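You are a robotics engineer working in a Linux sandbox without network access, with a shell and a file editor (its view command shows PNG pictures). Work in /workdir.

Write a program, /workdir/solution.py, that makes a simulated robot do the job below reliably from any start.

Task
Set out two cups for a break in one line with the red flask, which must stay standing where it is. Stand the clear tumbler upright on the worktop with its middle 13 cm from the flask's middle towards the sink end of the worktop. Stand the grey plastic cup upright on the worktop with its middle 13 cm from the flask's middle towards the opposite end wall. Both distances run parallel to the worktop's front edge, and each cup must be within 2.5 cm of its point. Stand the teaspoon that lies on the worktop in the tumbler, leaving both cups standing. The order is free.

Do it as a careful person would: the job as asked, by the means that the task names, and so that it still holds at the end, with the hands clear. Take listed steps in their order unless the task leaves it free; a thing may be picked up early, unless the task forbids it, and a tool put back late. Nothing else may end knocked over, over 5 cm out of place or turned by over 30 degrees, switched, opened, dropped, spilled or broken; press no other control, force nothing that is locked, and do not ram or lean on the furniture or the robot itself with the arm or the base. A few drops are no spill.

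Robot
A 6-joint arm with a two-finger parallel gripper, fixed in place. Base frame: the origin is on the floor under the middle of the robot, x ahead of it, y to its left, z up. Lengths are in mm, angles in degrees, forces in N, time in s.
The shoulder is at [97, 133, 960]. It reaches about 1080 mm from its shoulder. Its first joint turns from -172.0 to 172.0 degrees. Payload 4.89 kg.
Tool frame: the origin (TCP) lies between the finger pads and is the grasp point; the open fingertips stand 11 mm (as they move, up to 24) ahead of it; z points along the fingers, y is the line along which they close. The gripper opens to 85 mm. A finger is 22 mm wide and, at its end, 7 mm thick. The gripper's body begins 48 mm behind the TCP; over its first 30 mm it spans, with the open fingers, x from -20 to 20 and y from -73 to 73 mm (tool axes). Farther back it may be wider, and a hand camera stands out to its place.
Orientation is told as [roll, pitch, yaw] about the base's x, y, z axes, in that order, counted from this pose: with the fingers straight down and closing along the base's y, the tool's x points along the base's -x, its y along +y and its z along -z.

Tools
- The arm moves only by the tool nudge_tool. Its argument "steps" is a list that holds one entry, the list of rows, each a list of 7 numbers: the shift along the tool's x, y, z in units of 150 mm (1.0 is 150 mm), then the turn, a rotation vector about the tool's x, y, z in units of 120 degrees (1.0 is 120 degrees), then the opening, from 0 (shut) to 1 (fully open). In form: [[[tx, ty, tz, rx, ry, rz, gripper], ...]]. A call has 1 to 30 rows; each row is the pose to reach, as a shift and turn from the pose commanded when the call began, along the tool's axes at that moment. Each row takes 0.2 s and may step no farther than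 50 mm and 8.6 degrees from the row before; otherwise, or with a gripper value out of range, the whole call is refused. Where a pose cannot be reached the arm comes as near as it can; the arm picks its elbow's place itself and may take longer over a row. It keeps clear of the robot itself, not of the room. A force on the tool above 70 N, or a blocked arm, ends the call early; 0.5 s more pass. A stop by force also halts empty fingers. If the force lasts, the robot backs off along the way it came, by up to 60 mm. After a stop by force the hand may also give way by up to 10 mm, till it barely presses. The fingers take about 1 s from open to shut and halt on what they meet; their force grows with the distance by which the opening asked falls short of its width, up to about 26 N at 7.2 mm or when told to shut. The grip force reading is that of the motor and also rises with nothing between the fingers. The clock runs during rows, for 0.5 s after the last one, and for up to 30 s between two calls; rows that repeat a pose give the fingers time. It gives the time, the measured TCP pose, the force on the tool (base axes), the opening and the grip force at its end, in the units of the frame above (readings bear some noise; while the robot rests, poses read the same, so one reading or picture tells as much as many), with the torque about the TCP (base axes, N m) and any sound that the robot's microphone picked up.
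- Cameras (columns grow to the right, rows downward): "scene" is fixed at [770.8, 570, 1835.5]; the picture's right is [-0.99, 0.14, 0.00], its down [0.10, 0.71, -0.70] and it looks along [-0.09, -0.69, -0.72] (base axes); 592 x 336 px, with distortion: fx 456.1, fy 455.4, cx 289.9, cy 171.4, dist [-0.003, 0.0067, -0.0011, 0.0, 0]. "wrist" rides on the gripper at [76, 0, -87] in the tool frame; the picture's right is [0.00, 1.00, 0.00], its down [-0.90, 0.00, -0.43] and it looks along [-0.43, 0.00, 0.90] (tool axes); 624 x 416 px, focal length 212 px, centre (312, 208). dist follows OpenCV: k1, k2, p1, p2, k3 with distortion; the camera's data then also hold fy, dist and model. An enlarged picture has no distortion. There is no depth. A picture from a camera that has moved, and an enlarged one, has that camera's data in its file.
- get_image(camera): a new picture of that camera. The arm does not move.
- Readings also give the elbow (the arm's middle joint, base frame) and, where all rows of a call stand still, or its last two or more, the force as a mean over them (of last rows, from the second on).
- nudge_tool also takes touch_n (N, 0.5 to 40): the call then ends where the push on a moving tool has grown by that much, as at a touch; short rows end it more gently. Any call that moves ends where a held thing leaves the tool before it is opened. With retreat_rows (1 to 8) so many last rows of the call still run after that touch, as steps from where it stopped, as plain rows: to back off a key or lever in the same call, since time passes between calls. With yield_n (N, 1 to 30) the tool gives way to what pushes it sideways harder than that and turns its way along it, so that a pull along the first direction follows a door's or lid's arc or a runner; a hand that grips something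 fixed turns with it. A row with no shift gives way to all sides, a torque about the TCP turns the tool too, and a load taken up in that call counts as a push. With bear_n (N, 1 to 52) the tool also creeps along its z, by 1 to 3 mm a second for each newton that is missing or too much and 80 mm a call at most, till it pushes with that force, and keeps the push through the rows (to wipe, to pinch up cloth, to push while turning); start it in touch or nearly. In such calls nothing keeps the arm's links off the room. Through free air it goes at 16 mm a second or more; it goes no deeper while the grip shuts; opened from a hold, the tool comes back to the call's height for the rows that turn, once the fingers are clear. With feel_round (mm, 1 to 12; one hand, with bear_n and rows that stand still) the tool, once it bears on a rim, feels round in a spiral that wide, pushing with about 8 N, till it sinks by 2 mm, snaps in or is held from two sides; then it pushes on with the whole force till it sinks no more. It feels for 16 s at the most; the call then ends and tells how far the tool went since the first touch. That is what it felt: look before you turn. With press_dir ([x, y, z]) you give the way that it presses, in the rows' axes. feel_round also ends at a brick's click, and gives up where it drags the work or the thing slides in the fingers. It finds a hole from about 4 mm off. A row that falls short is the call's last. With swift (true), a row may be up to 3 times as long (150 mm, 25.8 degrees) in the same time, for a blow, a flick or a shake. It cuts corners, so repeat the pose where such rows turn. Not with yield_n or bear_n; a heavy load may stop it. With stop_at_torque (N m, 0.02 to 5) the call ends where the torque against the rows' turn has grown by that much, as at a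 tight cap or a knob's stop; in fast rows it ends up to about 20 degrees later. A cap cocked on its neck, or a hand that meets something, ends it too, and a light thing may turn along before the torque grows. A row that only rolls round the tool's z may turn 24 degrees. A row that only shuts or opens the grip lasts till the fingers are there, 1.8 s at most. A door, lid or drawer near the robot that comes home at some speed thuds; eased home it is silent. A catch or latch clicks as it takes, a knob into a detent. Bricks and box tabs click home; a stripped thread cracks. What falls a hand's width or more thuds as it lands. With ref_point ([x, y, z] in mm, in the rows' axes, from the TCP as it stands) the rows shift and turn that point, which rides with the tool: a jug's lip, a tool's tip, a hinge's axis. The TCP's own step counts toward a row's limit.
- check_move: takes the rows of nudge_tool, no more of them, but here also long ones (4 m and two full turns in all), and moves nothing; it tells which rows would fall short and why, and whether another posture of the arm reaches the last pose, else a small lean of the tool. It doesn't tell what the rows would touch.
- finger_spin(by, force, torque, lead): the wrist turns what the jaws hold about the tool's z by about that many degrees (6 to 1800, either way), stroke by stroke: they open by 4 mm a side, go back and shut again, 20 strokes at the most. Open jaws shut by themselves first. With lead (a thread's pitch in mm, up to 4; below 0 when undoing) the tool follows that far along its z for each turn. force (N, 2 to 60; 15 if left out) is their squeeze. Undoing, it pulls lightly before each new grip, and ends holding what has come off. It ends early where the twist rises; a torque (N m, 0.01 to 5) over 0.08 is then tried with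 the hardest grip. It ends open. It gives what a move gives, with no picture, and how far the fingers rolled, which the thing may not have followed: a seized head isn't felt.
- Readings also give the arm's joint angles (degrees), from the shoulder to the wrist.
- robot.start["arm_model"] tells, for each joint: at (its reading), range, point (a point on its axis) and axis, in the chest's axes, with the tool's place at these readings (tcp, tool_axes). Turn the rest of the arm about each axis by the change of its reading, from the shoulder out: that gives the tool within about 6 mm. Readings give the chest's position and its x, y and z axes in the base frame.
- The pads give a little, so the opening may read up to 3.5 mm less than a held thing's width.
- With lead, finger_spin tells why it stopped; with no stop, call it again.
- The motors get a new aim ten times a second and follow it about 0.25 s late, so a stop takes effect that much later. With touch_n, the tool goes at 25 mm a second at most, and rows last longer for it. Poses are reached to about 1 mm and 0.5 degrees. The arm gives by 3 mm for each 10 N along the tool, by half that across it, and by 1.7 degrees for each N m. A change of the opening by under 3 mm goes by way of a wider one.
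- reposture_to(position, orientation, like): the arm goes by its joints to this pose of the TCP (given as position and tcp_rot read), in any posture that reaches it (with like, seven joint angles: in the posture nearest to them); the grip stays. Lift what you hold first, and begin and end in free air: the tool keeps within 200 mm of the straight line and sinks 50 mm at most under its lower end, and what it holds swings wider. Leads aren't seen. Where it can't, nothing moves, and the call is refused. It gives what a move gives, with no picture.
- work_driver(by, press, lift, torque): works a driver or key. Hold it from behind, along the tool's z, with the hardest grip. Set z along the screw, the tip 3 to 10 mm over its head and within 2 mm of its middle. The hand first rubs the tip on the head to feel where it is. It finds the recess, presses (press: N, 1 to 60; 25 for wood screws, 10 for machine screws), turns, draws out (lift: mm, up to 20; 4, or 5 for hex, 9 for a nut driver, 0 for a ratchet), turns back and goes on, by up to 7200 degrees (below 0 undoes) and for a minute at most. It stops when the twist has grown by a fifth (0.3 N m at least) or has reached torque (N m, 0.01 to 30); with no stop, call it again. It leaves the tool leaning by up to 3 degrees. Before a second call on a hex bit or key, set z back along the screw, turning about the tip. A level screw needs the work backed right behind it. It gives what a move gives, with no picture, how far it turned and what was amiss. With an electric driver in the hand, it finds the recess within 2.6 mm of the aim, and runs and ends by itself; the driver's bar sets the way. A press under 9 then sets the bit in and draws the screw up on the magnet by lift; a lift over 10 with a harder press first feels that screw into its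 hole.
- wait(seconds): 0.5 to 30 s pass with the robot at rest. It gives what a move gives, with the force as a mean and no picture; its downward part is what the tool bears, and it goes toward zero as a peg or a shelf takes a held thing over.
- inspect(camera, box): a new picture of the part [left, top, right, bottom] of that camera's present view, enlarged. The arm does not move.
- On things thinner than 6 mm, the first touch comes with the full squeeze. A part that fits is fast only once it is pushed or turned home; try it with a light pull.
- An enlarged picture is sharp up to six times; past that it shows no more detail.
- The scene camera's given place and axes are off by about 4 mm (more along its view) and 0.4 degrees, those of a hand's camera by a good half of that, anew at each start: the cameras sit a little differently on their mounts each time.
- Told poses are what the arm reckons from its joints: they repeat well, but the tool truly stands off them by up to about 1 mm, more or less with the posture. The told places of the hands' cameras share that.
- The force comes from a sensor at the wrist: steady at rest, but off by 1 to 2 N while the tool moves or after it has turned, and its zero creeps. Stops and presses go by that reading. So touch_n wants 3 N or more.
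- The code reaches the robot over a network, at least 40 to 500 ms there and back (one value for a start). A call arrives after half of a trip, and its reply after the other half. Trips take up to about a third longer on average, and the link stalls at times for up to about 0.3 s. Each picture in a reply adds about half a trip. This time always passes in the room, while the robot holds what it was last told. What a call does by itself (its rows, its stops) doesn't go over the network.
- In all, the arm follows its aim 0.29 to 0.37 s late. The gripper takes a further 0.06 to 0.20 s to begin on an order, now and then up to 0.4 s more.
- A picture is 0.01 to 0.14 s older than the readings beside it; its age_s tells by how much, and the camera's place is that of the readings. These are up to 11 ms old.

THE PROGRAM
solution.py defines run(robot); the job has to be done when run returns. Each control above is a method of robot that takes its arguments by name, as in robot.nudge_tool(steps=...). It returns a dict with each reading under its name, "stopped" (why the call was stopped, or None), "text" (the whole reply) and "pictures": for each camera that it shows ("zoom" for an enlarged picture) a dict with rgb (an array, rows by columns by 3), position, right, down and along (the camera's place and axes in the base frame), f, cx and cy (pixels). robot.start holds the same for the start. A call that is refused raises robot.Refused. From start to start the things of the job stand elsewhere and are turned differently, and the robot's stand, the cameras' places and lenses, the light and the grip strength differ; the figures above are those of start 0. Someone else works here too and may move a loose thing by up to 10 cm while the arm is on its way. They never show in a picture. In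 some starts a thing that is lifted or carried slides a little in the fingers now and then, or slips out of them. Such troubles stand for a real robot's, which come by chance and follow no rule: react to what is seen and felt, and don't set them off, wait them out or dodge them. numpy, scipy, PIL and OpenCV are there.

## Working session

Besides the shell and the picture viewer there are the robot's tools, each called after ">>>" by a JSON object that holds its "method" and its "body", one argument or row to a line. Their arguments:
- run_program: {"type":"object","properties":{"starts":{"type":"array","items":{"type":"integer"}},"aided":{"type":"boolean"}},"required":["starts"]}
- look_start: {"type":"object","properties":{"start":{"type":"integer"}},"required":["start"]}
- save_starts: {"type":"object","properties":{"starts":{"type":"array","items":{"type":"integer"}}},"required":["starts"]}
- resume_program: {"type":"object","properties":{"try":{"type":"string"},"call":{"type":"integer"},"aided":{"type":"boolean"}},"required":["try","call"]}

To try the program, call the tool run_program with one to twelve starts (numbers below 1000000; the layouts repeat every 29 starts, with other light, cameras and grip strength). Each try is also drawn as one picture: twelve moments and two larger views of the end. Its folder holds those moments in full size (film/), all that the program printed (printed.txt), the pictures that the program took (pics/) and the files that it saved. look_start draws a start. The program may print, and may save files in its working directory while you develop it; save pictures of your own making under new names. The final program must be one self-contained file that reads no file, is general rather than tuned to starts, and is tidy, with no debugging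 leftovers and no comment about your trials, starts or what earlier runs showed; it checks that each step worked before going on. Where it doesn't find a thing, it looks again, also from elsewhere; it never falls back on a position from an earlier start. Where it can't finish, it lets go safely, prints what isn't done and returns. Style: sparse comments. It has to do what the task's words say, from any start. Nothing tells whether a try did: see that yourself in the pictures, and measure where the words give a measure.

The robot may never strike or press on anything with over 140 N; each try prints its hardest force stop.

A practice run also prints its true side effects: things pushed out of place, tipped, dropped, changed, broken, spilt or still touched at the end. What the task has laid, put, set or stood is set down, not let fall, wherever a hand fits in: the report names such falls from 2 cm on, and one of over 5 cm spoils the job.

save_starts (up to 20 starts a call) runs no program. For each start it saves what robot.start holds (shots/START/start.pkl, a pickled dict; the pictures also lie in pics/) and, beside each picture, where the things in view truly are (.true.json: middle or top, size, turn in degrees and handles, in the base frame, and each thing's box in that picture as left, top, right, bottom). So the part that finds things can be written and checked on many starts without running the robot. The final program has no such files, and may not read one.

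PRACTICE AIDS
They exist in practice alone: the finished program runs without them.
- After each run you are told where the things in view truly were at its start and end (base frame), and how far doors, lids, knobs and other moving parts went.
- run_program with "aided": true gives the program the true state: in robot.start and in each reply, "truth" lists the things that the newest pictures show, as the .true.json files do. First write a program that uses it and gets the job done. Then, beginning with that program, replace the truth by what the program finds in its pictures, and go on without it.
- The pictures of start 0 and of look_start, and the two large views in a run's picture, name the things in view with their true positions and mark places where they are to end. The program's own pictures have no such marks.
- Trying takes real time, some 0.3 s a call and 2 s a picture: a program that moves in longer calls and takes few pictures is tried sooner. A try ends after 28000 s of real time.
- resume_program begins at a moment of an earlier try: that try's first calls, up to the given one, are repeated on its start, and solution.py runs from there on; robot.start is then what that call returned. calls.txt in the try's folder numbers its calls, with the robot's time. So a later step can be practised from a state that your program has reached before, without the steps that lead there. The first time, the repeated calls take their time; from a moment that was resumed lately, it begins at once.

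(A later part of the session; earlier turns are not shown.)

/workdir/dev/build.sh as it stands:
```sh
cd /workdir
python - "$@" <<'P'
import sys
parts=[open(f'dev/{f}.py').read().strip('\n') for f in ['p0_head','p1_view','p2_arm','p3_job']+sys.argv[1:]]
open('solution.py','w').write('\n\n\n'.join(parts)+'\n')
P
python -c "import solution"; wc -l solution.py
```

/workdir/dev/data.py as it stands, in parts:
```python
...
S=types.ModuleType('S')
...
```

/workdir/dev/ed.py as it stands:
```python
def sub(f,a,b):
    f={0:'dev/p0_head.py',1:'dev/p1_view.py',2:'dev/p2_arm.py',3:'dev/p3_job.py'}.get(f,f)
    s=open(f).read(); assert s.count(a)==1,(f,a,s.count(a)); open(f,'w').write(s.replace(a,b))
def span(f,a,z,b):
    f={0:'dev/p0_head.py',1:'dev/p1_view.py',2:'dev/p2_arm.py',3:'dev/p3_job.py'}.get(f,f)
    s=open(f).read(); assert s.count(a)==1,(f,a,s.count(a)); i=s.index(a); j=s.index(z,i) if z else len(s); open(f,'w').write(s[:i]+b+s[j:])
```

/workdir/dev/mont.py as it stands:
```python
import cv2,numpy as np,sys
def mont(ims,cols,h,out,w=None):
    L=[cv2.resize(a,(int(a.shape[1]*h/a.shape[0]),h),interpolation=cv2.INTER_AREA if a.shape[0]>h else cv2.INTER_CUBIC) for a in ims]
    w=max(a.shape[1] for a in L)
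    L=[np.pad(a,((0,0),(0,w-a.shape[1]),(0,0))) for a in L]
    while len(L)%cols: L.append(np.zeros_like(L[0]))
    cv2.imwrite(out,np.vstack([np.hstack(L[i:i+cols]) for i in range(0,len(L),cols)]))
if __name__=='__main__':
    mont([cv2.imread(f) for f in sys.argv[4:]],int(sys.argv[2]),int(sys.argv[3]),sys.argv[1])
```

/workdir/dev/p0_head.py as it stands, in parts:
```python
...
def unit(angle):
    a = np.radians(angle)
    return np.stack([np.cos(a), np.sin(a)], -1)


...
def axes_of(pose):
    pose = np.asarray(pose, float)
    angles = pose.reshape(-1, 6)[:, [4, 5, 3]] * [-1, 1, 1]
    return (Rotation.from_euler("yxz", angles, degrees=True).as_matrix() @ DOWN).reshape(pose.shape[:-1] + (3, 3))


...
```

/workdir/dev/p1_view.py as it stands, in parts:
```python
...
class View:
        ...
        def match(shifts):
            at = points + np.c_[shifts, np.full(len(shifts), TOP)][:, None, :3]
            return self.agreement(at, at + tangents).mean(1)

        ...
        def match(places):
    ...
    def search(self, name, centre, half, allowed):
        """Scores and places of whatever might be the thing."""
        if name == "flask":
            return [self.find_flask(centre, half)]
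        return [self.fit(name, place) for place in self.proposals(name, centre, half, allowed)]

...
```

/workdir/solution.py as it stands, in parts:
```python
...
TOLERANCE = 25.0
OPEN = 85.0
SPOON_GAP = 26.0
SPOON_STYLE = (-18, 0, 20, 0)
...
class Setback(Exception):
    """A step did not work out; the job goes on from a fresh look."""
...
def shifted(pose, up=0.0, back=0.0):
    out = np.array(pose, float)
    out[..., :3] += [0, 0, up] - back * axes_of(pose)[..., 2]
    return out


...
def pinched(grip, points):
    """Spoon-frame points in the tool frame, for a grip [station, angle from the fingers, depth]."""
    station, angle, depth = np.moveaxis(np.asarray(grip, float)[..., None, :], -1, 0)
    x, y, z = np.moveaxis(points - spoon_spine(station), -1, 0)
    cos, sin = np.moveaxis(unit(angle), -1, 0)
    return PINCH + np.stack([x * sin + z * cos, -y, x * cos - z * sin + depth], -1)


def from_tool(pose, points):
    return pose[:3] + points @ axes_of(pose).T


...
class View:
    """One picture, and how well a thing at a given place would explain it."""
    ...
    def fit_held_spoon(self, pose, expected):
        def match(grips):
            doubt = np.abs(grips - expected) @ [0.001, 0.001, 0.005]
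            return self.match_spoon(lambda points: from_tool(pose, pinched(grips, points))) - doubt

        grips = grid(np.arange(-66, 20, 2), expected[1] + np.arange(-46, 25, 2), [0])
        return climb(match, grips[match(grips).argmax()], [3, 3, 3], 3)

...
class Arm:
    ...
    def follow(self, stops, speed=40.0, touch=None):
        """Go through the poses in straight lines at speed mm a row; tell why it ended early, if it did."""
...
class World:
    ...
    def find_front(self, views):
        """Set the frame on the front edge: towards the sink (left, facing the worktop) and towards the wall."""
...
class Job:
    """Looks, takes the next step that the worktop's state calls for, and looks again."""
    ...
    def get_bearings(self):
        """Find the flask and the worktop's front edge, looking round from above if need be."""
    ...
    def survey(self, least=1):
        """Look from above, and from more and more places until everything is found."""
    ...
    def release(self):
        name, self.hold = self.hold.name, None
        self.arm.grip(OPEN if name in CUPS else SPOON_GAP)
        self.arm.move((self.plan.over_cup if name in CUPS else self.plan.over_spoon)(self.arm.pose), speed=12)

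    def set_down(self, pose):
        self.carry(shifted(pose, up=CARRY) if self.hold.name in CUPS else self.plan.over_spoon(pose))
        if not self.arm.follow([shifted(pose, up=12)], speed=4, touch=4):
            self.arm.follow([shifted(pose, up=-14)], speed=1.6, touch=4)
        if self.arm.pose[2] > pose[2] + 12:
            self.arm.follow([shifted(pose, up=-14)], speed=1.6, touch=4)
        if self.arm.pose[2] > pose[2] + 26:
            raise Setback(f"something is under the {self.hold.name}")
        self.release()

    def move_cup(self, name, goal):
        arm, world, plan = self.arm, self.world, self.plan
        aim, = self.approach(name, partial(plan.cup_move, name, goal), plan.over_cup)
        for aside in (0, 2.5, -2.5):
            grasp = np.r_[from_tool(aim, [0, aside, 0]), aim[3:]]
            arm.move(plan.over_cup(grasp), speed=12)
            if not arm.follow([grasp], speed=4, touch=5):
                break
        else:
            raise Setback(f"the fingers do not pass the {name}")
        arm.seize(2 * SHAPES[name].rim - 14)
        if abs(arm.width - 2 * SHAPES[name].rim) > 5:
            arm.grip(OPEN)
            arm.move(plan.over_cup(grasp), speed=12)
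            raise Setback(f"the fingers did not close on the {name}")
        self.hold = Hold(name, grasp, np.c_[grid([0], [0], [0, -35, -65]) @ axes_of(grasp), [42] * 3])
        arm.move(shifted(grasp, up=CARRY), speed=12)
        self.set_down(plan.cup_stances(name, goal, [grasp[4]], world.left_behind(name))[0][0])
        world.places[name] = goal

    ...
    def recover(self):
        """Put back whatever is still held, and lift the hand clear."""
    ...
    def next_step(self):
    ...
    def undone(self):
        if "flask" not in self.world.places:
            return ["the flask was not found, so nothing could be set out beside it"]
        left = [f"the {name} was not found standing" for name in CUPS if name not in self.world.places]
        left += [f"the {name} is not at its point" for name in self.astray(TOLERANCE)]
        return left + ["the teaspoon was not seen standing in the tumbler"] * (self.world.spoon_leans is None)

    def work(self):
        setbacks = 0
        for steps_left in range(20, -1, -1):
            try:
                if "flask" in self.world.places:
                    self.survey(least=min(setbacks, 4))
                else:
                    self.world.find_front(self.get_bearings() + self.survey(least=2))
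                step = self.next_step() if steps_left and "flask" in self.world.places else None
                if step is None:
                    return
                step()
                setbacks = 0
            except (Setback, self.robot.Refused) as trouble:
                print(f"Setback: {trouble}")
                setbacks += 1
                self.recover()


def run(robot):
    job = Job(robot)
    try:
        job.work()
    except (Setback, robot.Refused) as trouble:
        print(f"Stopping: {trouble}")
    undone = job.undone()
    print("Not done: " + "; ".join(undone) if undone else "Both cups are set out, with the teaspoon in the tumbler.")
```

```bash
cd /workdir && python - <<'E'
import glob,re,collections
C=collections.Counter()
for f in sorted(glob.glob('runs/0*/trace.txt')):
    if f[5:8]<'007': continue
    L=open(f).read().split('\n')
    for i,l in enumerate(L):
        if re.match(r'\s+\d+ set_down',l) and re.match(r'\s+\d+ release',L[i+1]): C['set_down','spoon' in l or 'recover' in l,'stopped' in l]+=1
        if re.match(r'\s+\d+ stand_spoon \S+ \d+ 3(\.5)? ',l) and re.match(r'\s+\d+ stand_spoon \S+ 3  ',L[i+1]): C['stand',l.split()[4],'stopped' in l]+=1
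print(C)
E
```

```text
Counter({('set_down', False, True): 106, ('stand', '3', True): 41, ('set_down', True, True): 8, ('stand', '3', False): 5, ('set_down', False, False): 1})
```

```bash
cd /workdir && python - <<'E'
import glob,re,collections
for f in sorted(glob.glob('runs/0*/trace.txt')):
    if f[5:8]<'007': continue
    L=open(f).read().split('\n')
    for i,l in enumerate(L):
        a=re.match(r'\s+\d+ set_down',l) and re.match(r'\s+\d+ release',L[i+1])
        b=re.match(r'\s+\d+ stand_spoon \S+ \d+ 3(\.5)? ',l) and re.match(r'\s+\d+ stand_spoon \S+ 3  ',L[i+1])
        if (a or b) and 'stopped' not in l:
            print(f[5:16]); [print('  ',x.strip()[:150]) for x in L[i-2:i+1] if not x.startswith('LOOK')]
            if b: print('  ',[re.search(r"'spoon': \[.*?\]",x).group(0) for x in L[:i] if x.startswith('LOOK') and "'spoon'" in x][-1])
E
```

```text
008_start41
   HELD [-20.8  48.1   0.5] 0.45 [-15.5  50.3   4.7]
   93 stand_spoon 228.5 20 3.5 [757.3, -351.4, 978.9] [0.2, -35.4, -46.3] F [0.9, -1.1, 0.3] w 7.3 30.1
   94 stand_spoon 233.0 19 3 [757.3, -351.4, 958.2] [0.2, -35.4, -46.8] F [-0.4, 0.2, -0.5] w 2.8 26.1
   'spoon': [760, -355, 1043, 139, 59]
008_start7/
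   HELD [-17.4  59.9   1.9] 0.51 [-18.6  54.7   1.8]
   63 stand_spoon 151.6 20 3.5 [917.9, -213.0, 975.1] [0.2, -47.2, -42.9] F [-0.1, -0.1, -0.3] w 7.2 34.5
   64 stand_spoon 156.5 20 3 [918.0, -213.2, 953.2] [0.1, -47.1, -42.9] F [-0.2, -0.3, -0.8] w 3.3 29.9
   'spoon': [925, -220, 1040, 143, 70]
009_start41
   HELD [-16.4  53.    4.7] 0.46 [-18.   50.    4.7]
   77 stand_spoon 175.5 20 3.5 [760.1, -347.5, 978.5] [0.4, -40.3, -46.1] F [0.9, -0.1, 0.5] w 7.3 30.3
   78 stand_spoon 180.2 20 3 [759.8, -347.9, 956.0] [-0.5, -40.3, -46.0] F [-0.2, 0.1, -0.1] w 7.3 30.5
   'spoon': [764, -353, 1042, 139, 64]
009_start62
   HELD [-21.4  46.2   0.3] 0.45 [-19.8  38.5  -2.2]
   59 stand_spoon 149.0 20 3.5 [940.1, -274.7, 980.0] [0.1, -33.5, -55.3] F [0.0, 0.0, 0.1] w 7.2 36.8
   60 stand_spoon 153.8 19 3 [938.9, -273.8, 959.1] [0.1, -33.6, -55.8] F [-0.2, -0.1, 0.1] w 7.2 36.5
   'spoon': [941, -277, 1046, 129, 58]
010_start88
   HELD [-29.   46.8   1.2] 0.46 [-28.4  45.5   1.2]
   100 stand_spoon 254.3 20 3.5 [1036.4, -261.1, 989.0] [0.1, -46.0, -42.6] F [0.2, 0.0, 0.2] w 7.6 26.4
   101 stand_spoon 259.3 20 3 [1036.0, -262.0, 966.9] [0.2, -46.1, -43.1] F [-0.1, -0.3, -0.5] w 7.2 26.2
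   'spoon': [1042, -268, 1052, 143, 69]
011_start58
   130 carry<set_down<move_cup 319.2 17  [876.1, -327.8, 959.2] [-0.1, -10.1, -0.7] F [0.5, 1.1, -2.5] w 77.2 42.2
   131 set_down<move_cup 321.3 7 4 [876.0, -328.7, 939.4] [-0.1, -10.0, -0.2] F [0.3, -0.9, -2.8] w 76.8 41.9
   132 set_down<move_cup 325.6 18 4 [877.1, -327.7, 913.1] [-0.1, -10.0, -0.7] F [-0.6, 0.4, -2.8] w 76.8 42.1
```

```bash
cd /workdir && PYTHONPATH=dev python - <<'E'
from ed import *
span(3,"        if not self.arm.follow([shifted(pose, up=12)]","    def move_cup",'''        # A thing that has slid in the fingers meets the worktop early or late, so the touch decides.
        self.arm.follow([shifted(pose, up=12)], speed=4, touch=4)
        if not self.arm.follow([shifted(pose, up=-32)], speed=1.6, touch=4):
            raise Setback(f"the {self.hold.name} did not meet the worktop")
        self.release()

''')
span(3,"    def work(self):","    undone = job.undone()",'''    def work(self):
        setbacks = 0
        for steps_left in range(MOST_STEPS, -3, -1):
            try:
                if setbacks:
                    self.recover()
                if "flask" in self.world.places:
                    self.survey(least=min(setbacks, 4))
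                else:
                    self.world.find_front(self.get_bearings() + self.survey(least=2))
                step = self.next_step() if steps_left > 0 and "flask" in self.world.places else None
                if step is None:
                    return
                step()
                setbacks = 0
            except (Setback, self.robot.Refused) as trouble:
                print(f"Setback: {trouble}")
                setbacks += 1


def run(robot):
    job = Job(robot)
    job.work()
''')
sub(0,"OPEN = 85.0\n","MOST_STEPS = 24\nOPEN = 85.0\n")
E
bash dev/build.sh; cp solution.py dev/old/solution_v2.py
```

```text
1142 solution.py
```

>>> {"method": "run_program", "body": {
  "starts": [28,106,107,108,109,110,111,112,113,114,115,117]
}}

```text
start 28: the program ran to its end; ended at 207 s after 83 calls; force stops 0; side effects: none; picture: runs/015_start28/film.png
truly, at the start (base frame, mm): tumbler middle [690.0, -174.0, 896.0], turned 71.0 degrees; right worktop top [437.0, -677.0, 850.0], turned -135.0 degrees; plastic cup middle [529.0, -492.0, 900.0], turned 119.0 degrees; teaspoon middle [642.0, -314.0, 857.0], turned -10.0 degrees; glass top [690.0, -174.0, 862.0], turned 71.0 degrees; vacuum flask middle [956.0, -334.0, 976.0], turned -135.0 degrees; dish rack middle [257.0, -719.0, 913.0], turned -135.0 degrees
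truly, at the end (base frame, mm): tumbler middle [1052.0, -246.0, 896.0], turned 50.0 degrees; right worktop top [437.0, -677.0, 850.0], turned -135.0 degrees; plastic cup middle [867.0, -431.0, 900.0], turned 173.0 degrees; teaspoon middle [1061.0, -255.0, 918.0], turned 137.0 degrees; glass top [1052.0, -246.0, 862.0], turned 50.0 degrees; vacuum flask middle [956.0, -334.0, 976.0], turned -135.0 degrees; flask cup middle [956.0, -334.0, 1082.0], turned -135.0 degrees
Setback: the held thing slipped out of the fingers
Both cups are set out, with the teaspoon in the tumbler.

start 106: the program ran to its end; ended at 203 s after 71 calls; force stops 0; side effects: none; picture: runs/015_start106/film.png
truly, at the start (base frame, mm): tumbler middle [864.0, -88.0, 896.0], turned 110.0 degrees; right worktop top [472.0, -713.0, 850.0], turned -135.0 degrees; plastic cup middle [750.0, -303.0, 900.0], turned -138.0 degrees; teaspoon middle [610.0, -154.0, 857.0], turned -64.0 degrees; vacuum flask middle [851.0, -339.0, 976.0], turned -135.0 degrees; dish rack middle [397.0, -650.0, 913.0], turned -135.0 degrees; flask cup middle [851.0, -339.0, 1082.0], turned -135.0 degrees
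truly, at the end (base frame, mm): tumbler middle [946.0, -251.0, 896.0], turned 52.0 degrees; right worktop top [472.0, -713.0, 850.0], turned -135.0 degrees; plastic cup middle [761.0, -434.0, 900.0], turned -95.0 degrees; teaspoon middle [958.0, -256.0, 917.0], turned 151.0 degrees; vacuum flask middle [851.0, -339.0, 976.0], turned -135.0 degrees; flask cup middle [851.0, -339.0, 1082.0], turned -135.0 degrees
Both cups are set out, with the teaspoon in the tumbler.

start 107: the program ran to its end; ended at 159 s after 58 calls; force stops 0; side effects: none; picture: runs/015_start107/film.png
truly, at the start (base frame, mm): tumbler middle [723.0, -46.0, 896.0], turned -77.0 degrees; plastic cup middle [577.0, -375.0, 900.0], turned -151.0 degrees; teaspoon middle [656.0, -318.0, 857.0], turned 150.0 degrees; vacuum flask middle [878.0, -345.0, 976.0], turned -135.0 degrees
truly, at the end (base frame, mm): tumbler middle [973.0, -256.0, 896.0], turned -130.0 degrees; plastic cup middle [789.0, -438.0, 900.0], turned -103.0 degrees; teaspoon middle [982.0, -265.0, 917.0], turned 134.0 degrees; glass top [973.0, -256.0, 862.0], turned -130.0 degrees; vacuum flask middle [878.0, -345.0, 976.0], turned -135.0 degrees; flask cup middle [878.0, -345.0, 1082.0], turned -135.0 degrees
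Both cups are set out, with the teaspoon in the tumbler.

start 108: the program ran to its end; ended at 288 s after 120 calls; force stops 0; side effects: none; picture: runs/015_start108/film.png
truly, at the start (base frame, mm): tumbler middle [672.0, -74.0, 896.0], turned 96.0 degrees; right worktop top [402.0, -783.0, 850.0], turned -135.0 degrees; plastic cup middle [533.0, -489.0, 900.0], turned 116.0 degrees; teaspoon middle [679.0, -307.0, 857.0], turned -31.0 degrees; glass top [672.0, -74.0, 862.0], turned 96.0 degrees; vacuum flask middle [833.0, -486.0, 976.0], turned -135.0 degrees
truly, at the end (base frame, mm): tumbler middle [927.0, -397.0, 896.0], turned 44.0 degrees; plastic cup middle [745.0, -579.0, 900.0], turned 171.0 degrees; teaspoon middle [938.0, -404.0, 917.0], turned 148.0 degrees; vacuum flask middle [833.0, -486.0, 976.0], turned -135.0 degrees; flask cup middle [833.0, -486.0, 1082.0], turned -135.0 degrees
Setback: the spoon does not go into the tumbler
Setback: the held thing slipped out of the fingers
Both cups are set out, with the teaspoon in the tumbler.

start 109: the program ran to its end; ended at 156 s after 60 calls; force stops 0; side effects: none; picture: runs/015_start109/film.png
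truly, at the start (base frame, mm): tumbler middle [449.0, -167.0, 896.0], turned 123.0 degrees; plastic cup middle [307.0, -564.0, 900.0], turned -170.0 degrees; teaspoon middle [363.0, -324.0, 857.0], turned -155.0 degrees; vacuum flask middle [682.0, -528.0, 976.0], turned -135.0 degrees; flask cup middle [682.0, -528.0, 1082.0], turned -135.0 degrees
truly, at the end (base frame, mm): tumbler middle [779.0, -442.0, 896.0], turned 91.0 degrees; plastic cup middle [596.0, -625.0, 900.0], turned -180.0 degrees; teaspoon middle [789.0, -450.0, 917.0], turned 140.0 degrees; glass top [779.0, -442.0, 862.0], turned 91.0 degrees; vacuum flask middle [682.0, -528.0, 976.0], turned -135.0 degrees; flask cup middle [682.0, -528.0, 1082.0], turned -135.0 degrees
Both cups are set out, with the teaspoon in the tumbler.

start 110: the program ran to its end; ended at 156 s after 61 calls; force stops 0; side effects: none; picture: runs/015_start110/film.png
truly, at the start (base frame, mm): tumbler middle [782.0, -232.0, 896.0], turned -17.0 degrees; right worktop top [402.0, -783.0, 850.0], turned -135.0 degrees; plastic cup middle [586.0, -527.0, 900.0], turned -57.0 degrees; teaspoon middle [627.0, -122.0, 857.0], turned -91.0 degrees; glass top [782.0, -232.0, 862.0], turned -17.0 degrees; vacuum flask middle [815.0, -544.0, 976.0], turned -135.0 degrees; flask cup middle [815.0, -544.0, 1082.0], turned -135.0 degrees
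truly, at the end (base frame, mm): tumbler middle [910.0, -455.0, 896.0], turned -56.0 degrees; right worktop top [402.0, -783.0, 850.0], turned -135.0 degrees; plastic cup middle [730.0, -643.0, 900.0], turned -13.0 degrees; teaspoon middle [921.0, -462.0, 917.0], turned 147.0 degrees; glass top [910.0, -455.0, 862.0], turned -56.0 degrees; vacuum flask middle [815.0, -544.0, 976.0], turned -135.0 degrees; flask cup middle [815.0, -544.0, 1082.0], turned -135.0 degrees
Both cups are set out, with the teaspoon in the tumbler.

start 111: the program ran to its end; ended at 136 s after 56 calls; force stops 0; side effects: none; picture: runs/015_start111/film.png
truly, at the start (base frame, mm): tumbler middle [828.0, -139.0, 896.0], turned 50.0 degrees; plastic cup middle [424.0, -345.0, 900.0], turned -100.0 degrees; teaspoon middle [591.0, -184.0, 857.0], turned -141.0 degrees; vacuum flask middle [645.0, -332.0, 976.0], turned -135.0 degrees; flask cup middle [645.0, -332.0, 1082.0], turned -135.0 degrees
truly, at the end (base frame, mm): tumbler middle [739.0, -241.0, 896.0], turned 144.0 degrees; right worktop top [437.0, -748.0, 850.0], turned -135.0 degrees; plastic cup middle [553.0, -427.0, 900.0], turned -125.0 degrees; teaspoon middle [749.0, -249.0, 917.0], turned 143.0 degrees; vacuum flask middle [645.0, -332.0, 976.0], turned -135.0 degrees; flask cup middle [645.0, -332.0, 1082.0], turned -135.0 degrees
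Both cups are set out, with the teaspoon in the tumbler.

start 112: the program ran to its end; ended at 153 s after 61 calls; force stops 0; side effects: none; picture: runs/015_start112/film.png
truly, at the start (base frame, mm): tumbler middle [757.0, -243.0, 896.0], turned 34.0 degrees; right worktop top [437.0, -748.0, 850.0], turned -135.0 degrees; plastic cup middle [506.0, -397.0, 900.0], turned 118.0 degrees; teaspoon middle [464.0, -279.0, 857.0], turned 62.0 degrees; glass top [757.0, -243.0, 862.0], turned 34.0 degrees; vacuum flask middle [844.0, -325.0, 976.0], turned -135.0 degrees
truly, at the end (base frame, mm): tumbler middle [939.0, -235.0, 896.0], turned -10.0 degrees; right worktop top [437.0, -748.0, 850.0], turned -135.0 degrees; plastic cup middle [757.0, -421.0, 900.0], turned 172.0 degrees; teaspoon middle [949.0, -242.0, 918.0], turned 138.0 degrees; glass top [939.0, -235.0, 862.0], turned -10.0 degrees; vacuum flask middle [844.0, -325.0, 976.0], turned -135.0 degrees; flask cup middle [844.0, -325.0, 1082.0], turned -135.0 degrees
Both cups are set out, with the teaspoon in the tumbler.

start 113: the program ran to its end; ended at 127 s after 54 calls; force stops 0; side effects: none; picture: runs/015_start113/film.png
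truly, at the start (base frame, mm): tumbler middle [699.0, -175.0, 896.0], turned 127.0 degrees; right worktop top [437.0, -748.0, 850.0], turned -135.0 degrees; plastic cup middle [516.0, -431.0, 900.0], turned -68.0 degrees; teaspoon middle [638.0, -345.0, 857.0], turned 103.0 degrees; glass top [699.0, -175.0, 862.0], turned 127.0 degrees; vacuum flask middle [866.0, -352.0, 976.0], turned -135.0 degrees
truly, at the end (base frame, mm): tumbler middle [961.0, -263.0, 896.0], turned 80.0 degrees; right worktop top [437.0, -748.0, 850.0], turned -135.0 degrees; plastic cup middle [775.0, -447.0, 900.0], turned -13.0 degrees; teaspoon middle [972.0, -270.0, 917.0], turned 143.0 degrees; vacuum flask middle [866.0, -352.0, 976.0], turned -135.0 degrees; flask cup middle [866.0, -352.0, 1082.0], turned -135.0 degrees
Both cups are set out, with the teaspoon in the tumbler.

start 114: the program ran to its end; ended at 150 s after 62 calls; force stops 0; side effects: none; picture: runs/015_start114/film.png
truly, at the start (base frame, mm): tumbler middle [759.0, -132.0, 896.0], turned -11.0 degrees; plastic cup middle [588.0, -421.0, 900.0], turned 152.0 degrees; teaspoon middle [639.0, -241.0, 857.0], turned -24.0 degrees; glass top [759.0, -132.0, 862.0], turned -11.0 degrees; vacuum flask middle [802.0, -469.0, 976.0], turned -135.0 degrees
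truly, at the end (base frame, mm): tumbler middle [895.0, -379.0, 896.0], turned -64.0 degrees; right worktop top [402.0, -783.0, 850.0], turned -135.0 degrees; plastic cup middle [712.0, -559.0, 900.0], turned -154.0 degrees; teaspoon middle [906.0, -387.0, 917.0], turned 136.0 degrees; vacuum flask middle [802.0, -469.0, 976.0], turned -135.0 degrees; flask cup middle [802.0, -469.0, 1082.0], turned -135.0 degrees
Both cups are set out, with the teaspoon in the tumbler.

start 115: the program ran to its end; ended at 148 s after 64 calls; force stops 0; side effects: none; picture: runs/015_start115/film.png
truly, at the start (base frame, mm): tumbler middle [690.0, -174.0, 896.0], turned 71.0 degrees; right worktop top [437.0, -677.0, 850.0], turned -135.0 degrees; plastic cup middle [529.0, -492.0, 900.0], turned 119.0 degrees; teaspoon middle [642.0, -314.0, 857.0], turned -10.0 degrees; glass top [690.0, -174.0, 862.0], turned 71.0 degrees; vacuum flask middle [956.0, -334.0, 976.0], turned -135.0 degrees; dish rack middle [257.0, -719.0, 913.0], turned -135.0 degrees
truly, at the end (base frame, mm): tumbler middle [1054.0, -245.0, 896.0], turned 46.0 degrees; plastic cup middle [868.0, -430.0, 900.0], turned 172.0 degrees; teaspoon middle [1065.0, -252.0, 917.0], turned 142.0 degrees; vacuum flask middle [956.0, -334.0, 976.0], turned -135.0 degrees; flask cup middle [956.0, -334.0, 1082.0], turned -135.0 degrees
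Both cups are set out, with the teaspoon in the tumbler.

start 117: the program ran to its end; ended at 154 s after 62 calls; force stops 0; side effects: none; picture: runs/015_start117/film.png
truly, at the start (base frame, mm): tumbler middle [688.0, -156.0, 896.0], turned 62.0 degrees; right worktop top [508.0, -748.0, 850.0], turned -135.0 degrees; plastic cup middle [493.0, -490.0, 900.0], turned 179.0 degrees; teaspoon middle [568.0, -329.0, 857.0], turned 96.0 degrees; glass top [688.0, -156.0, 862.0], turned 62.0 degrees; vacuum flask middle [951.0, -358.0, 976.0], turned -135.0 degrees; dish rack middle [339.0, -735.0, 913.0], turned -135.0 degrees
truly, at the end (base frame, mm): tumbler middle [1048.0, -270.0, 896.0], turned 35.0 degrees; right worktop top [508.0, -748.0, 850.0], turned -135.0 degrees; plastic cup middle [862.0, -454.0, 900.0], turned -111.0 degrees; teaspoon middle [1058.0, -279.0, 917.0], turned 137.0 degrees; vacuum flask middle [951.0, -358.0, 976.0], turned -135.0 degrees; flask cup middle [951.0, -358.0, 1082.0], turned -135.0 degrees
Both cups are set out, with the teaspoon in the tumbler.
```

```bash
cd /workdir && ls runs/015_start108/pics | grep png | tr '\n' ' '; awk '{printf "%s:%s%s ", $1,$2,($4=="get_image"?"*":"")}' runs/015_start108/calls.txt | cut -c1-1500; cat > dev/pics2.py <<'E'
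import sys,glob,cv2
from mont import mont
fs=sorted(glob.glob(f'runs/{sys.argv[1]}/pics/*.png')); out=[]
for f in fs[int(sys.argv[2]):int(sys.argv[3])]:
    im=cv2.imread(f); cv2.putText(im,f.split('/')[-1],(5,400),0,.8,(0,255,255),2); out.append(im)
mont(out,4,300,'dev/a.png')
E
python dev/pics2.py 015_start108 12 24
```

```text
000_scene.png 000_wrist.png 002_wrist.png 005_wrist.png 008_wrist.png 010_wrist.png 025_wrist.png 028_wrist.png 031_wrist.png 033_wrist.png 048_wrist.png 051_wrist.png 056_wrist.png 058_wrist.png 066_wrist.png 070_wrist.png 072_wrist.png 076_wrist.png 078_wrist.png 082_wrist.png 084_wrist.png 088_wrist.png 101_wrist.png 103_wrist.png 108_wrist.png 111_wrist.png 123_wrist.png 125_wrist.png 129_wrist.png 131_wrist.png 138_wrist.png 141_wrist.png 149_wrist.png 152_wrist.png 1:3.7 2:3.8* 3:9.5 4:9.5* 5:17.4 6:17.4* 7:19.9 8:20.0* 9:21.9 10:25.2 11:26.9 12:28.8 13:32.4 14:34.4 15:37.3 16:39.0 17:41.1 18:45.5 19:45.6* 20:51.7 21:51.8* 22:58.0 23:58.0* 24:60.5 25:60.6* 26:62.6 27:65.9 28:67.7 29:69.6 30:74.5 31:76.5 32:79.3 33:80.8 34:82.9 35:86.5 36:86.6* 37:91.8 38:91.9* 39:97.0 40:104.0 41:104.0* 42:106.4 43:106.4* 44:109.5 45:111.8 46:113.4 47:115.3 48:117.6 49:117.7* 50:124.7 51:126.6 52:126.7* 53:128.9 54:129.0* 55:132.3 56:134.6 57:134.7* 58:136.9 59:137.0* 60:139.9 61:142.0 62:142.1* 63:143.9 64:144.0* 65:147.1 66:149.2 67:149.2* 68:156.3 69:157.6 70:160.5 71:162.2 72:163.9 73:166.2 74:169.1 75:176.0 76:178.7 77:178.7* 78:183.5 79:183.6* 80:188.9 81:196.1 82:197.0 83:197.1* 84:199.5 85:199.6* 86:203.0 87:205.7 88:207.2 89:209.1 90:211.4 91:212.2 92:215.0 93:222.1 94:224.6 95:224.7* 96:229.7 97:229.7* 98:234.8 99:241.9 100:241.9* 101:244.3 102:244.4* 103:247.5 104:250.1 105:251.6 106:253.5 107:255.8 108:255.9* 109:262.9 110:264.4 111:264.5* 112:269.3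 113:272.8 114:274.7 115:277.4 116:281.0 117:283.1 118:283.1* 119:288.1 120:288.2* 
```

View /workdir/dev/a.png

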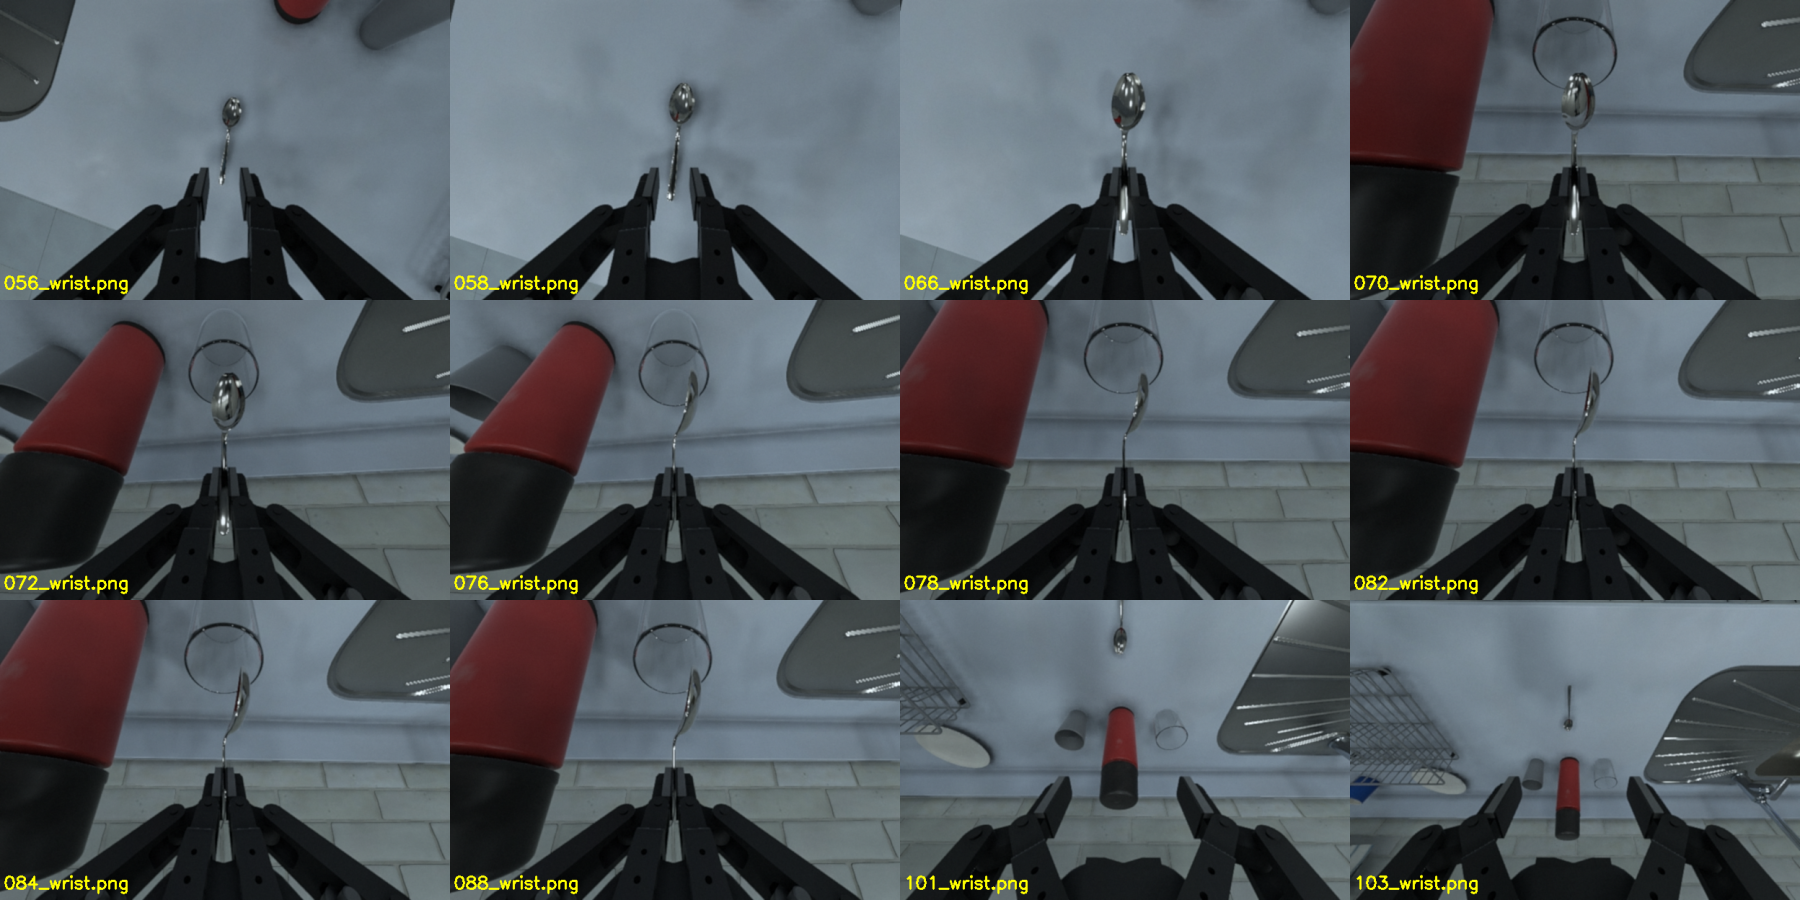

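```bash
cd /workdir && cat >> solution.py <<'E'
def run(robot):
    s=robot.start
    print({k:s[k] for k in('position','tcp_rot','ft_force','width','stopped')})
    r=robot.get_image(camera='wrist'); print([(t['name'],t['centre'],t['yaw'],t['tilt']) for t in r['truth'] if t['name'] in('teaspoon','tumbler')])
    tilt, roll, heading = Rotation.from_euler("xyz", s["tcp_rot"], degrees=True).as_euler("yxz", degrees=True)
    pose=np.array([*s['position'],heading,-tilt,roll]); v=View(r['pictures']['wrist']); sc,g=v.fit_held_spoon(pose,np.array([-13,65,0.]))
    print(sc,g,from_tool(pose,pinched(g,np.array([[0,0,7.],[70,0,9]]))).round())
E
```

```text
(no output)
```

>>> {"method": "resume_program", "body": {
  "try": "015_start108",
  "call": 53,
  "aided": true
}}

```text
start 108: the program ran to its end; ended at 129 s after 1 calls; force stops 0; side effects: spoon is still touched; picture: runs/016_start108/film.png
truly, at the start (base frame, mm): tumbler middle [672.0, -74.0, 896.0], turned 96.0 degrees; right worktop top [402.0, -783.0, 850.0], turned -135.0 degrees; plastic cup middle [533.0, -489.0, 900.0], turned 116.0 degrees; teaspoon middle [679.0, -307.0, 857.0], turned -31.0 degrees; glass top [672.0, -74.0, 862.0], turned 96.0 degrees; vacuum flask middle [833.0, -486.0, 976.0], turned -135.0 degrees
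truly, at the end (base frame, mm): tumbler middle [926.0, -396.0, 896.0], turned 43.0 degrees; plastic cup middle [745.0, -579.0, 900.0], turned 171.0 degrees; teaspoon middle [931.0, -400.0, 1041.0], turned 122.0 degrees; glass top [926.0, -396.0, 862.0], turned 43.0 degrees; vacuum flask middle [833.0, -486.0, 976.0], turned -135.0 degrees; flask cup middle [833.0, -486.0, 1082.0], turned -135.0 degrees
{'position': [929.0, -398.1, 1071.1], 'tcp_rot': [0.1, -34.1, -52.4], 'ft_force': [1.7, -0.8, -0.8], 'width': 7.3, 'stopped': None}
[('tumbler', [926.0, -396.0, 896.0], 43.0, 0), ('teaspoon', [931.0, -400.0, 1041.0], 122.0, 57)]
0.4582848922920227 [-20.36  53.28   0.64] [[ 932. -401. 1036.]
 [ 917. -382.  970.]]
```

>>> {"method": "resume_program", "body": {
  "try": "015_start108",
  "call": 55,
  "aided": true
}}

```text
start 108: the program ran to its end; ended at 132 s after 1 calls; force stops 0; side effects: spoon is still touched; picture: runs/017_start108/film.png
truly, at the start (base frame, mm): tumbler middle [672.0, -74.0, 896.0], turned 96.0 degrees; right worktop top [402.0, -783.0, 850.0], turned -135.0 degrees; plastic cup middle [533.0, -489.0, 900.0], turned 116.0 degrees; teaspoon middle [679.0, -307.0, 857.0], turned -31.0 degrees; glass top [672.0, -74.0, 862.0], turned 96.0 degrees; vacuum flask middle [833.0, -486.0, 976.0], turned -135.0 degrees
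truly, at the end (base frame, mm): tumbler middle [927.0, -397.0, 896.0], turned 43.0 degrees; right worktop top [402.0, -783.0, 850.0], turned -135.0 degrees; plastic cup middle [745.0, -579.0, 900.0], turned 171.0 degrees; teaspoon middle [931.0, -397.0, 994.0], turned 115.0 degrees; vacuum flask middle [833.0, -486.0, 976.0], turned -135.0 degrees; flask cup middle [833.0, -486.0, 1082.0], turned -135.0 degrees
{'position': [929.2, -398.4, 1020.1], 'tcp_rot': [0.1, -34.1, -52.4], 'ft_force': [0.6, -0.6, 0.3], 'width': 3.1, 'stopped': "stopped in row 13: the force on the tool changed by as much as was asked; the commanded pose now lies on the row's line, as far along as the tool got"}
[('tumbler', [927.0, -397.0, 896.0], 43.0, 0), ('teaspoon', [931.0, -397.0, 994.0], 115.0, 98)]
0.30648275015830995 [-11.36  81.08   2.16] [[ 932. -402.  994.]
 [ 900. -360.  947.]]
```

```bash
cd /workdir && bash dev/build.sh && cmp solution.py dev/old/solution_v2.py && echo restored; cat dev/inhand.py | head -30
```

```text
1142 solution.py
restored
import pickle,glob,sys,re,numpy as np
sys.path.insert(0,'.')
import solution as S
for d in sorted(glob.glob(sys.argv[1])):
    L=pickle.load(open(d+'/log.pkl','rb')); o=[]
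    for e in L:
        t=e['tag'].split()
        if t[0] in('lift','carried') and 'wrist' in e['pictures']:
            r=e['raw'][t[1]]; o.append(f"{t[0][0]}{t[1][0]}{((np.array(r['centre'])-e['pose'][:3])@S.axes_of(e['pose'])).round().astype(int)}t{r['tilt']}")
    T=open(d+'/trace.txt').read().split('\n')
    f=[re.search(r'w (\S+ \S+)',T[i-1]).group(1) for i,l in enumerate(T) if l.startswith('LOOK lift')]
    print(d[-7:],*o,f)
```

```bash
cd /workdir && export OMP_NUM_THREADS=1 OPENBLAS_NUM_THREADS=1 && cat > dev/mkheld.py <<'E'
from data import *
import re
out=[]
for d in sorted(glob.glob('runs/0*/log.pkl')):
    if d[5:8]<'007': continue
    L=pickle.load(open(d,'rb')); T=open(d[:-7]+'trace.txt').read().split('\n')
    H=[np.array(re.findall(r'-?\d+\.?\d*',l),float) for l in T if l.startswith('HELD')]
    ks=[k for k,e in enumerate(L) if e['tag'].startswith('see_grip')]
    if len(H)!=len(ks): print('skip',d); continue
    for k,h in zip(ks,H):
        e=L[k]; t=e['raw']['spoon']; A=S.axes_of(e['pose']); first=not L[k-1]['tag'].startswith('see_grip')
        tl=0 if first else t['tilt']; tl=min(tl,180-tl)
        dv=np.r_[np.cos(np.radians(tl))*S.unit(t['yaw']),-np.sin(np.radians(tl))]@A
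        c=(np.array(t['centre'])-e['pose'][:3])@A
        out.append(dict(d=d[5:-8],k=k,e={q:e[q] for q in('pictures','pose','width','mount','raw')},first=first,c=c,dv=dv,exp=h[:3],sc=h[3],fit=h[4:],tilt=t['tilt']))
pickle.dump(out,open('dev/held.pkl','wb'))
s=''
for o in out:
    ang=np.degrees(np.arctan2(o['dv'][0],o['dv'][2])); tip=o['c']+70*o['dv']; ft=S.pinched(o['fit'],np.array([[70,0,7.]]))[0]
    st=(S.PINCH-o['c'])@o['dv']
    if o['first']: s+=f"\n{o['d'][1:3]}_{o['d'][9:]}"+('U' if o['tilt']>90 else '')
    s+=f" | {st:.0f},{ang:.0f} fit {o['fit'][0]:.0f},{o['fit'][1]:.0f} e{np.linalg.norm((tip-ft)[::2]):.0f}"
print(s)
E
python dev/mkheld.py
```

```text
07_31 | -32,62 fit -30,58 e3 | -29,59 fit -26,58 e3
07_32 | -35,78 fit -35,73 e3 | -35,78 fit -36,67 e14
07_33 | -31,62 fit -29,60 e5
07_33 | -34,86 fit -36,86 e3 | -34,83 fit -39,49 e63
07_34 | -29,62 fit -28,63 e6
07_34U | -37,70 fit -36,64 e5 | -35,65 fit -34,62 e5
07_35 | -32,62 fit -29,62 e5 | -32,62 fit -31,61 e1
07_37 | -34,70 fit -33,66 e1 | -34,70 fit -31,72 e6
07_39 | -29,62 fit -29,59 e1 | -29,62 fit -42,37 e40
07_43 | -38,62 fit -16,76 e36 | -39,60 fit -9,55 e30
07_44 | -29,62 fit -29,61 e2
07_44 | -33,62 fit -34,60 e1
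07_46 | -29,62 fit -27,62 e6
07_46 | -30,62 fit -27,61 e6 | -30,60 fit -29,57 e2
07_47 | -34,78 fit -33,75 e1 | -33,78 fit -33,76 e2
08_30 | -18,70 fit -19,69 e2 | -19,70 fit -17,74 e5
08_32 | -17,70 fit -17,68 e1 | -17,70 fit -18,70 e2
08_33 | -17,70 fit -15,72 e5 | -16,70 fit -16,74 e8
08_34 | -15,70 fit -15,73 e6 | -11,68 fit -12,68 e4
08_41 | -13,70 fit -13,60 e14 | -14,68 fit -21,48 e30 | -14,66 fit -16,50 e27
08_44 | -15,70 fit -15,73 e5 | -13,70 fit -16,70 e3
08_46 | -16,70 fit -18,63 e9 | -16,70 fit -15,74 e3
08_7 | -16,70 fit -17,60 e16 | -16,68 fit -19,55 e22
09_41 | -13,70 fit -13,62 e8 | -14,67 fit -16,53 e24 | -13,66 fit -18,50 e28
09_58 | -15,70 fit -13,72 e2 | -12,69 fit -11,70 e1
09_59 | -9,70 fit -11,71 e4
09_59 | -6,70 fit -7,74 e4
09_59 | -12,70 fit -14,68 e4 | -11,68 fit -12,56 e18 | -11,69 fit -12,58 e17
09_60 | -17,70 fit -15,74 e6 | -16,70 fit -14,75 e7
09_61 | -14,70 fit -12,73 e6 | -14,70 fit -14,72 e5
09_62 | -13,70 fit -13,59 e17 | -12,67 fit -21,46 e32 | -13,66 fit -20,38 e40
09_63 | -14,70 fit -13,72 e4 | -16,70 fit -14,70 e3
09_64 | -15,70 fit -13,74 e7 | -9,68 fit -10,68 e2
09_65 | -16,78 fit -16,78 e1 | -17,77 fit -18,77 e3
09_66 | -17,70 fit -17,70 e5 | -18,69 fit -17,71 e8
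09_67 | -14,70 fit -13,70 e1 | -14,71 fit -14,73 e5
09_68 | -14,70 fit -11,70 e4
09_68U | -15,70 fit -13,63 e15
09_68U | -21,70 fit -20,63 e10 | -22,67 fit -29,41 e42 | -22,67 fit -23,54 e19 | -21,67 fit -22,50 e26
10_59 | -15,70 fit -17,71 e4
10_59 | -15,70 fit -15,73 e4 | -12,68 fit -12,72 e3
10_60 | -17,70 fit -16,72 e3 | -17,70 fit -18,72 e4
10_69 | -16,70 fit -16,72 e4 | -16,71 fit -16,73 e2
10_70 | -15,71 fit -11,70 e7 | -14,65 fit -28,50 e29
10_71 | -14,70 fit -13,72 e4 | -13,70 fit -14,72 e4
10_72 | -16,70 fit -13,74 e8 | -16,70 fit -17,70 e2
10_73 | -15,70 fit -18,67 e4 | -18,71 fit -19,68 e3
10_74 | -15,70 fit -15,72 e4 | -15,69 fit -16,72 e6
10_75 | -16,70 fit -16,70 e3 | -17,69 fit -16,71 e6
10_76 | -15,70 fit -14,72 e3 | -15,70 fit -15,71 e3
10_88 | -15,70 fit -15,73 e5
10_88 | -16,70 fit -18,58 e19 | -16,68 fit -29,47 e35 | -16,67 fit -28,46 e36
10_92 | -16,70 fit -21,56 e23 | -15,69 fit -15,75 e5 | -16,69 fit -16,75 e6
11_58 | -24,70 fit -21,71 e4 | -21,69 fit -21,72 e7
11_58 | -14,62 fit -13,57 e6 | -10,60 fit -9,65 e6
11_61 | -15,85 fit -14,88 e3 | -16,85 fit -16,88 e3
11_61 | -15,85 fit -15,88 e4 | -16,85 fit -17,86 e2
11_62 | -13,70 fit -11,75 e5 | -12,70 fit -13,74 e4
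11_62 | -16,70 fit -14,73 e5 | -15,69 fit -16,71 e6
11_66 | -19,78 fit -18,82 e5 | -20,78 fit -19,82 e4
11_66 | -18,78 fit -16,83 e4 | -18,78 fit -18,82 e4
```

```bash
cd /workdir && ls dev && wc -l solution.py dev/p*.py && grep -n "fit_held_spoon" -r dev/p*.py
```

```text
a.png
aided.py
b.png
build.sh
cand.py
data.py
ed.py
ev1.py
ev10.py
ev11.py
ev12.py
ev13.py
ev14.py
ev2.py
ev3.py
ev4.py
ev5.py
ev5c.py
ev6.py
ev7.py
ev8.py
ev9.py
faults.py
held.pkl
inhand.py
lay.py
logger.py
m1.py
m2.py
mc.py
mc_drop.txt
mc_move.txt
mkheld.py
mkset.py
mock.py
mont.py
old
ov.py
ov_s0.png
ov_s1.png
ov_w0.png
ov_w1.png
p0_head.py
p1_view.py
p2_arm.py
p3_job.py
pic.py
pics2.py
res.pkl
res0.pkl
sb.py
set.pkl
show.py
sp1.py
sp2.py
sp3.py
sp4.py
  1142 solution.py
   116 dev/p0_head.py
   286 dev/p1_view.py
   314 dev/p2_arm.py
   420 dev/p3_job.py
    10 dev/pic.py
     6 dev/pics2.py
  2294 total
dev/p1_view.py:217:    def fit_held_spoon(self, pose, expected):
dev/p3_job.py:303:        score, seen = view.fit_held_spoon(self.arm.pose, grip)
```

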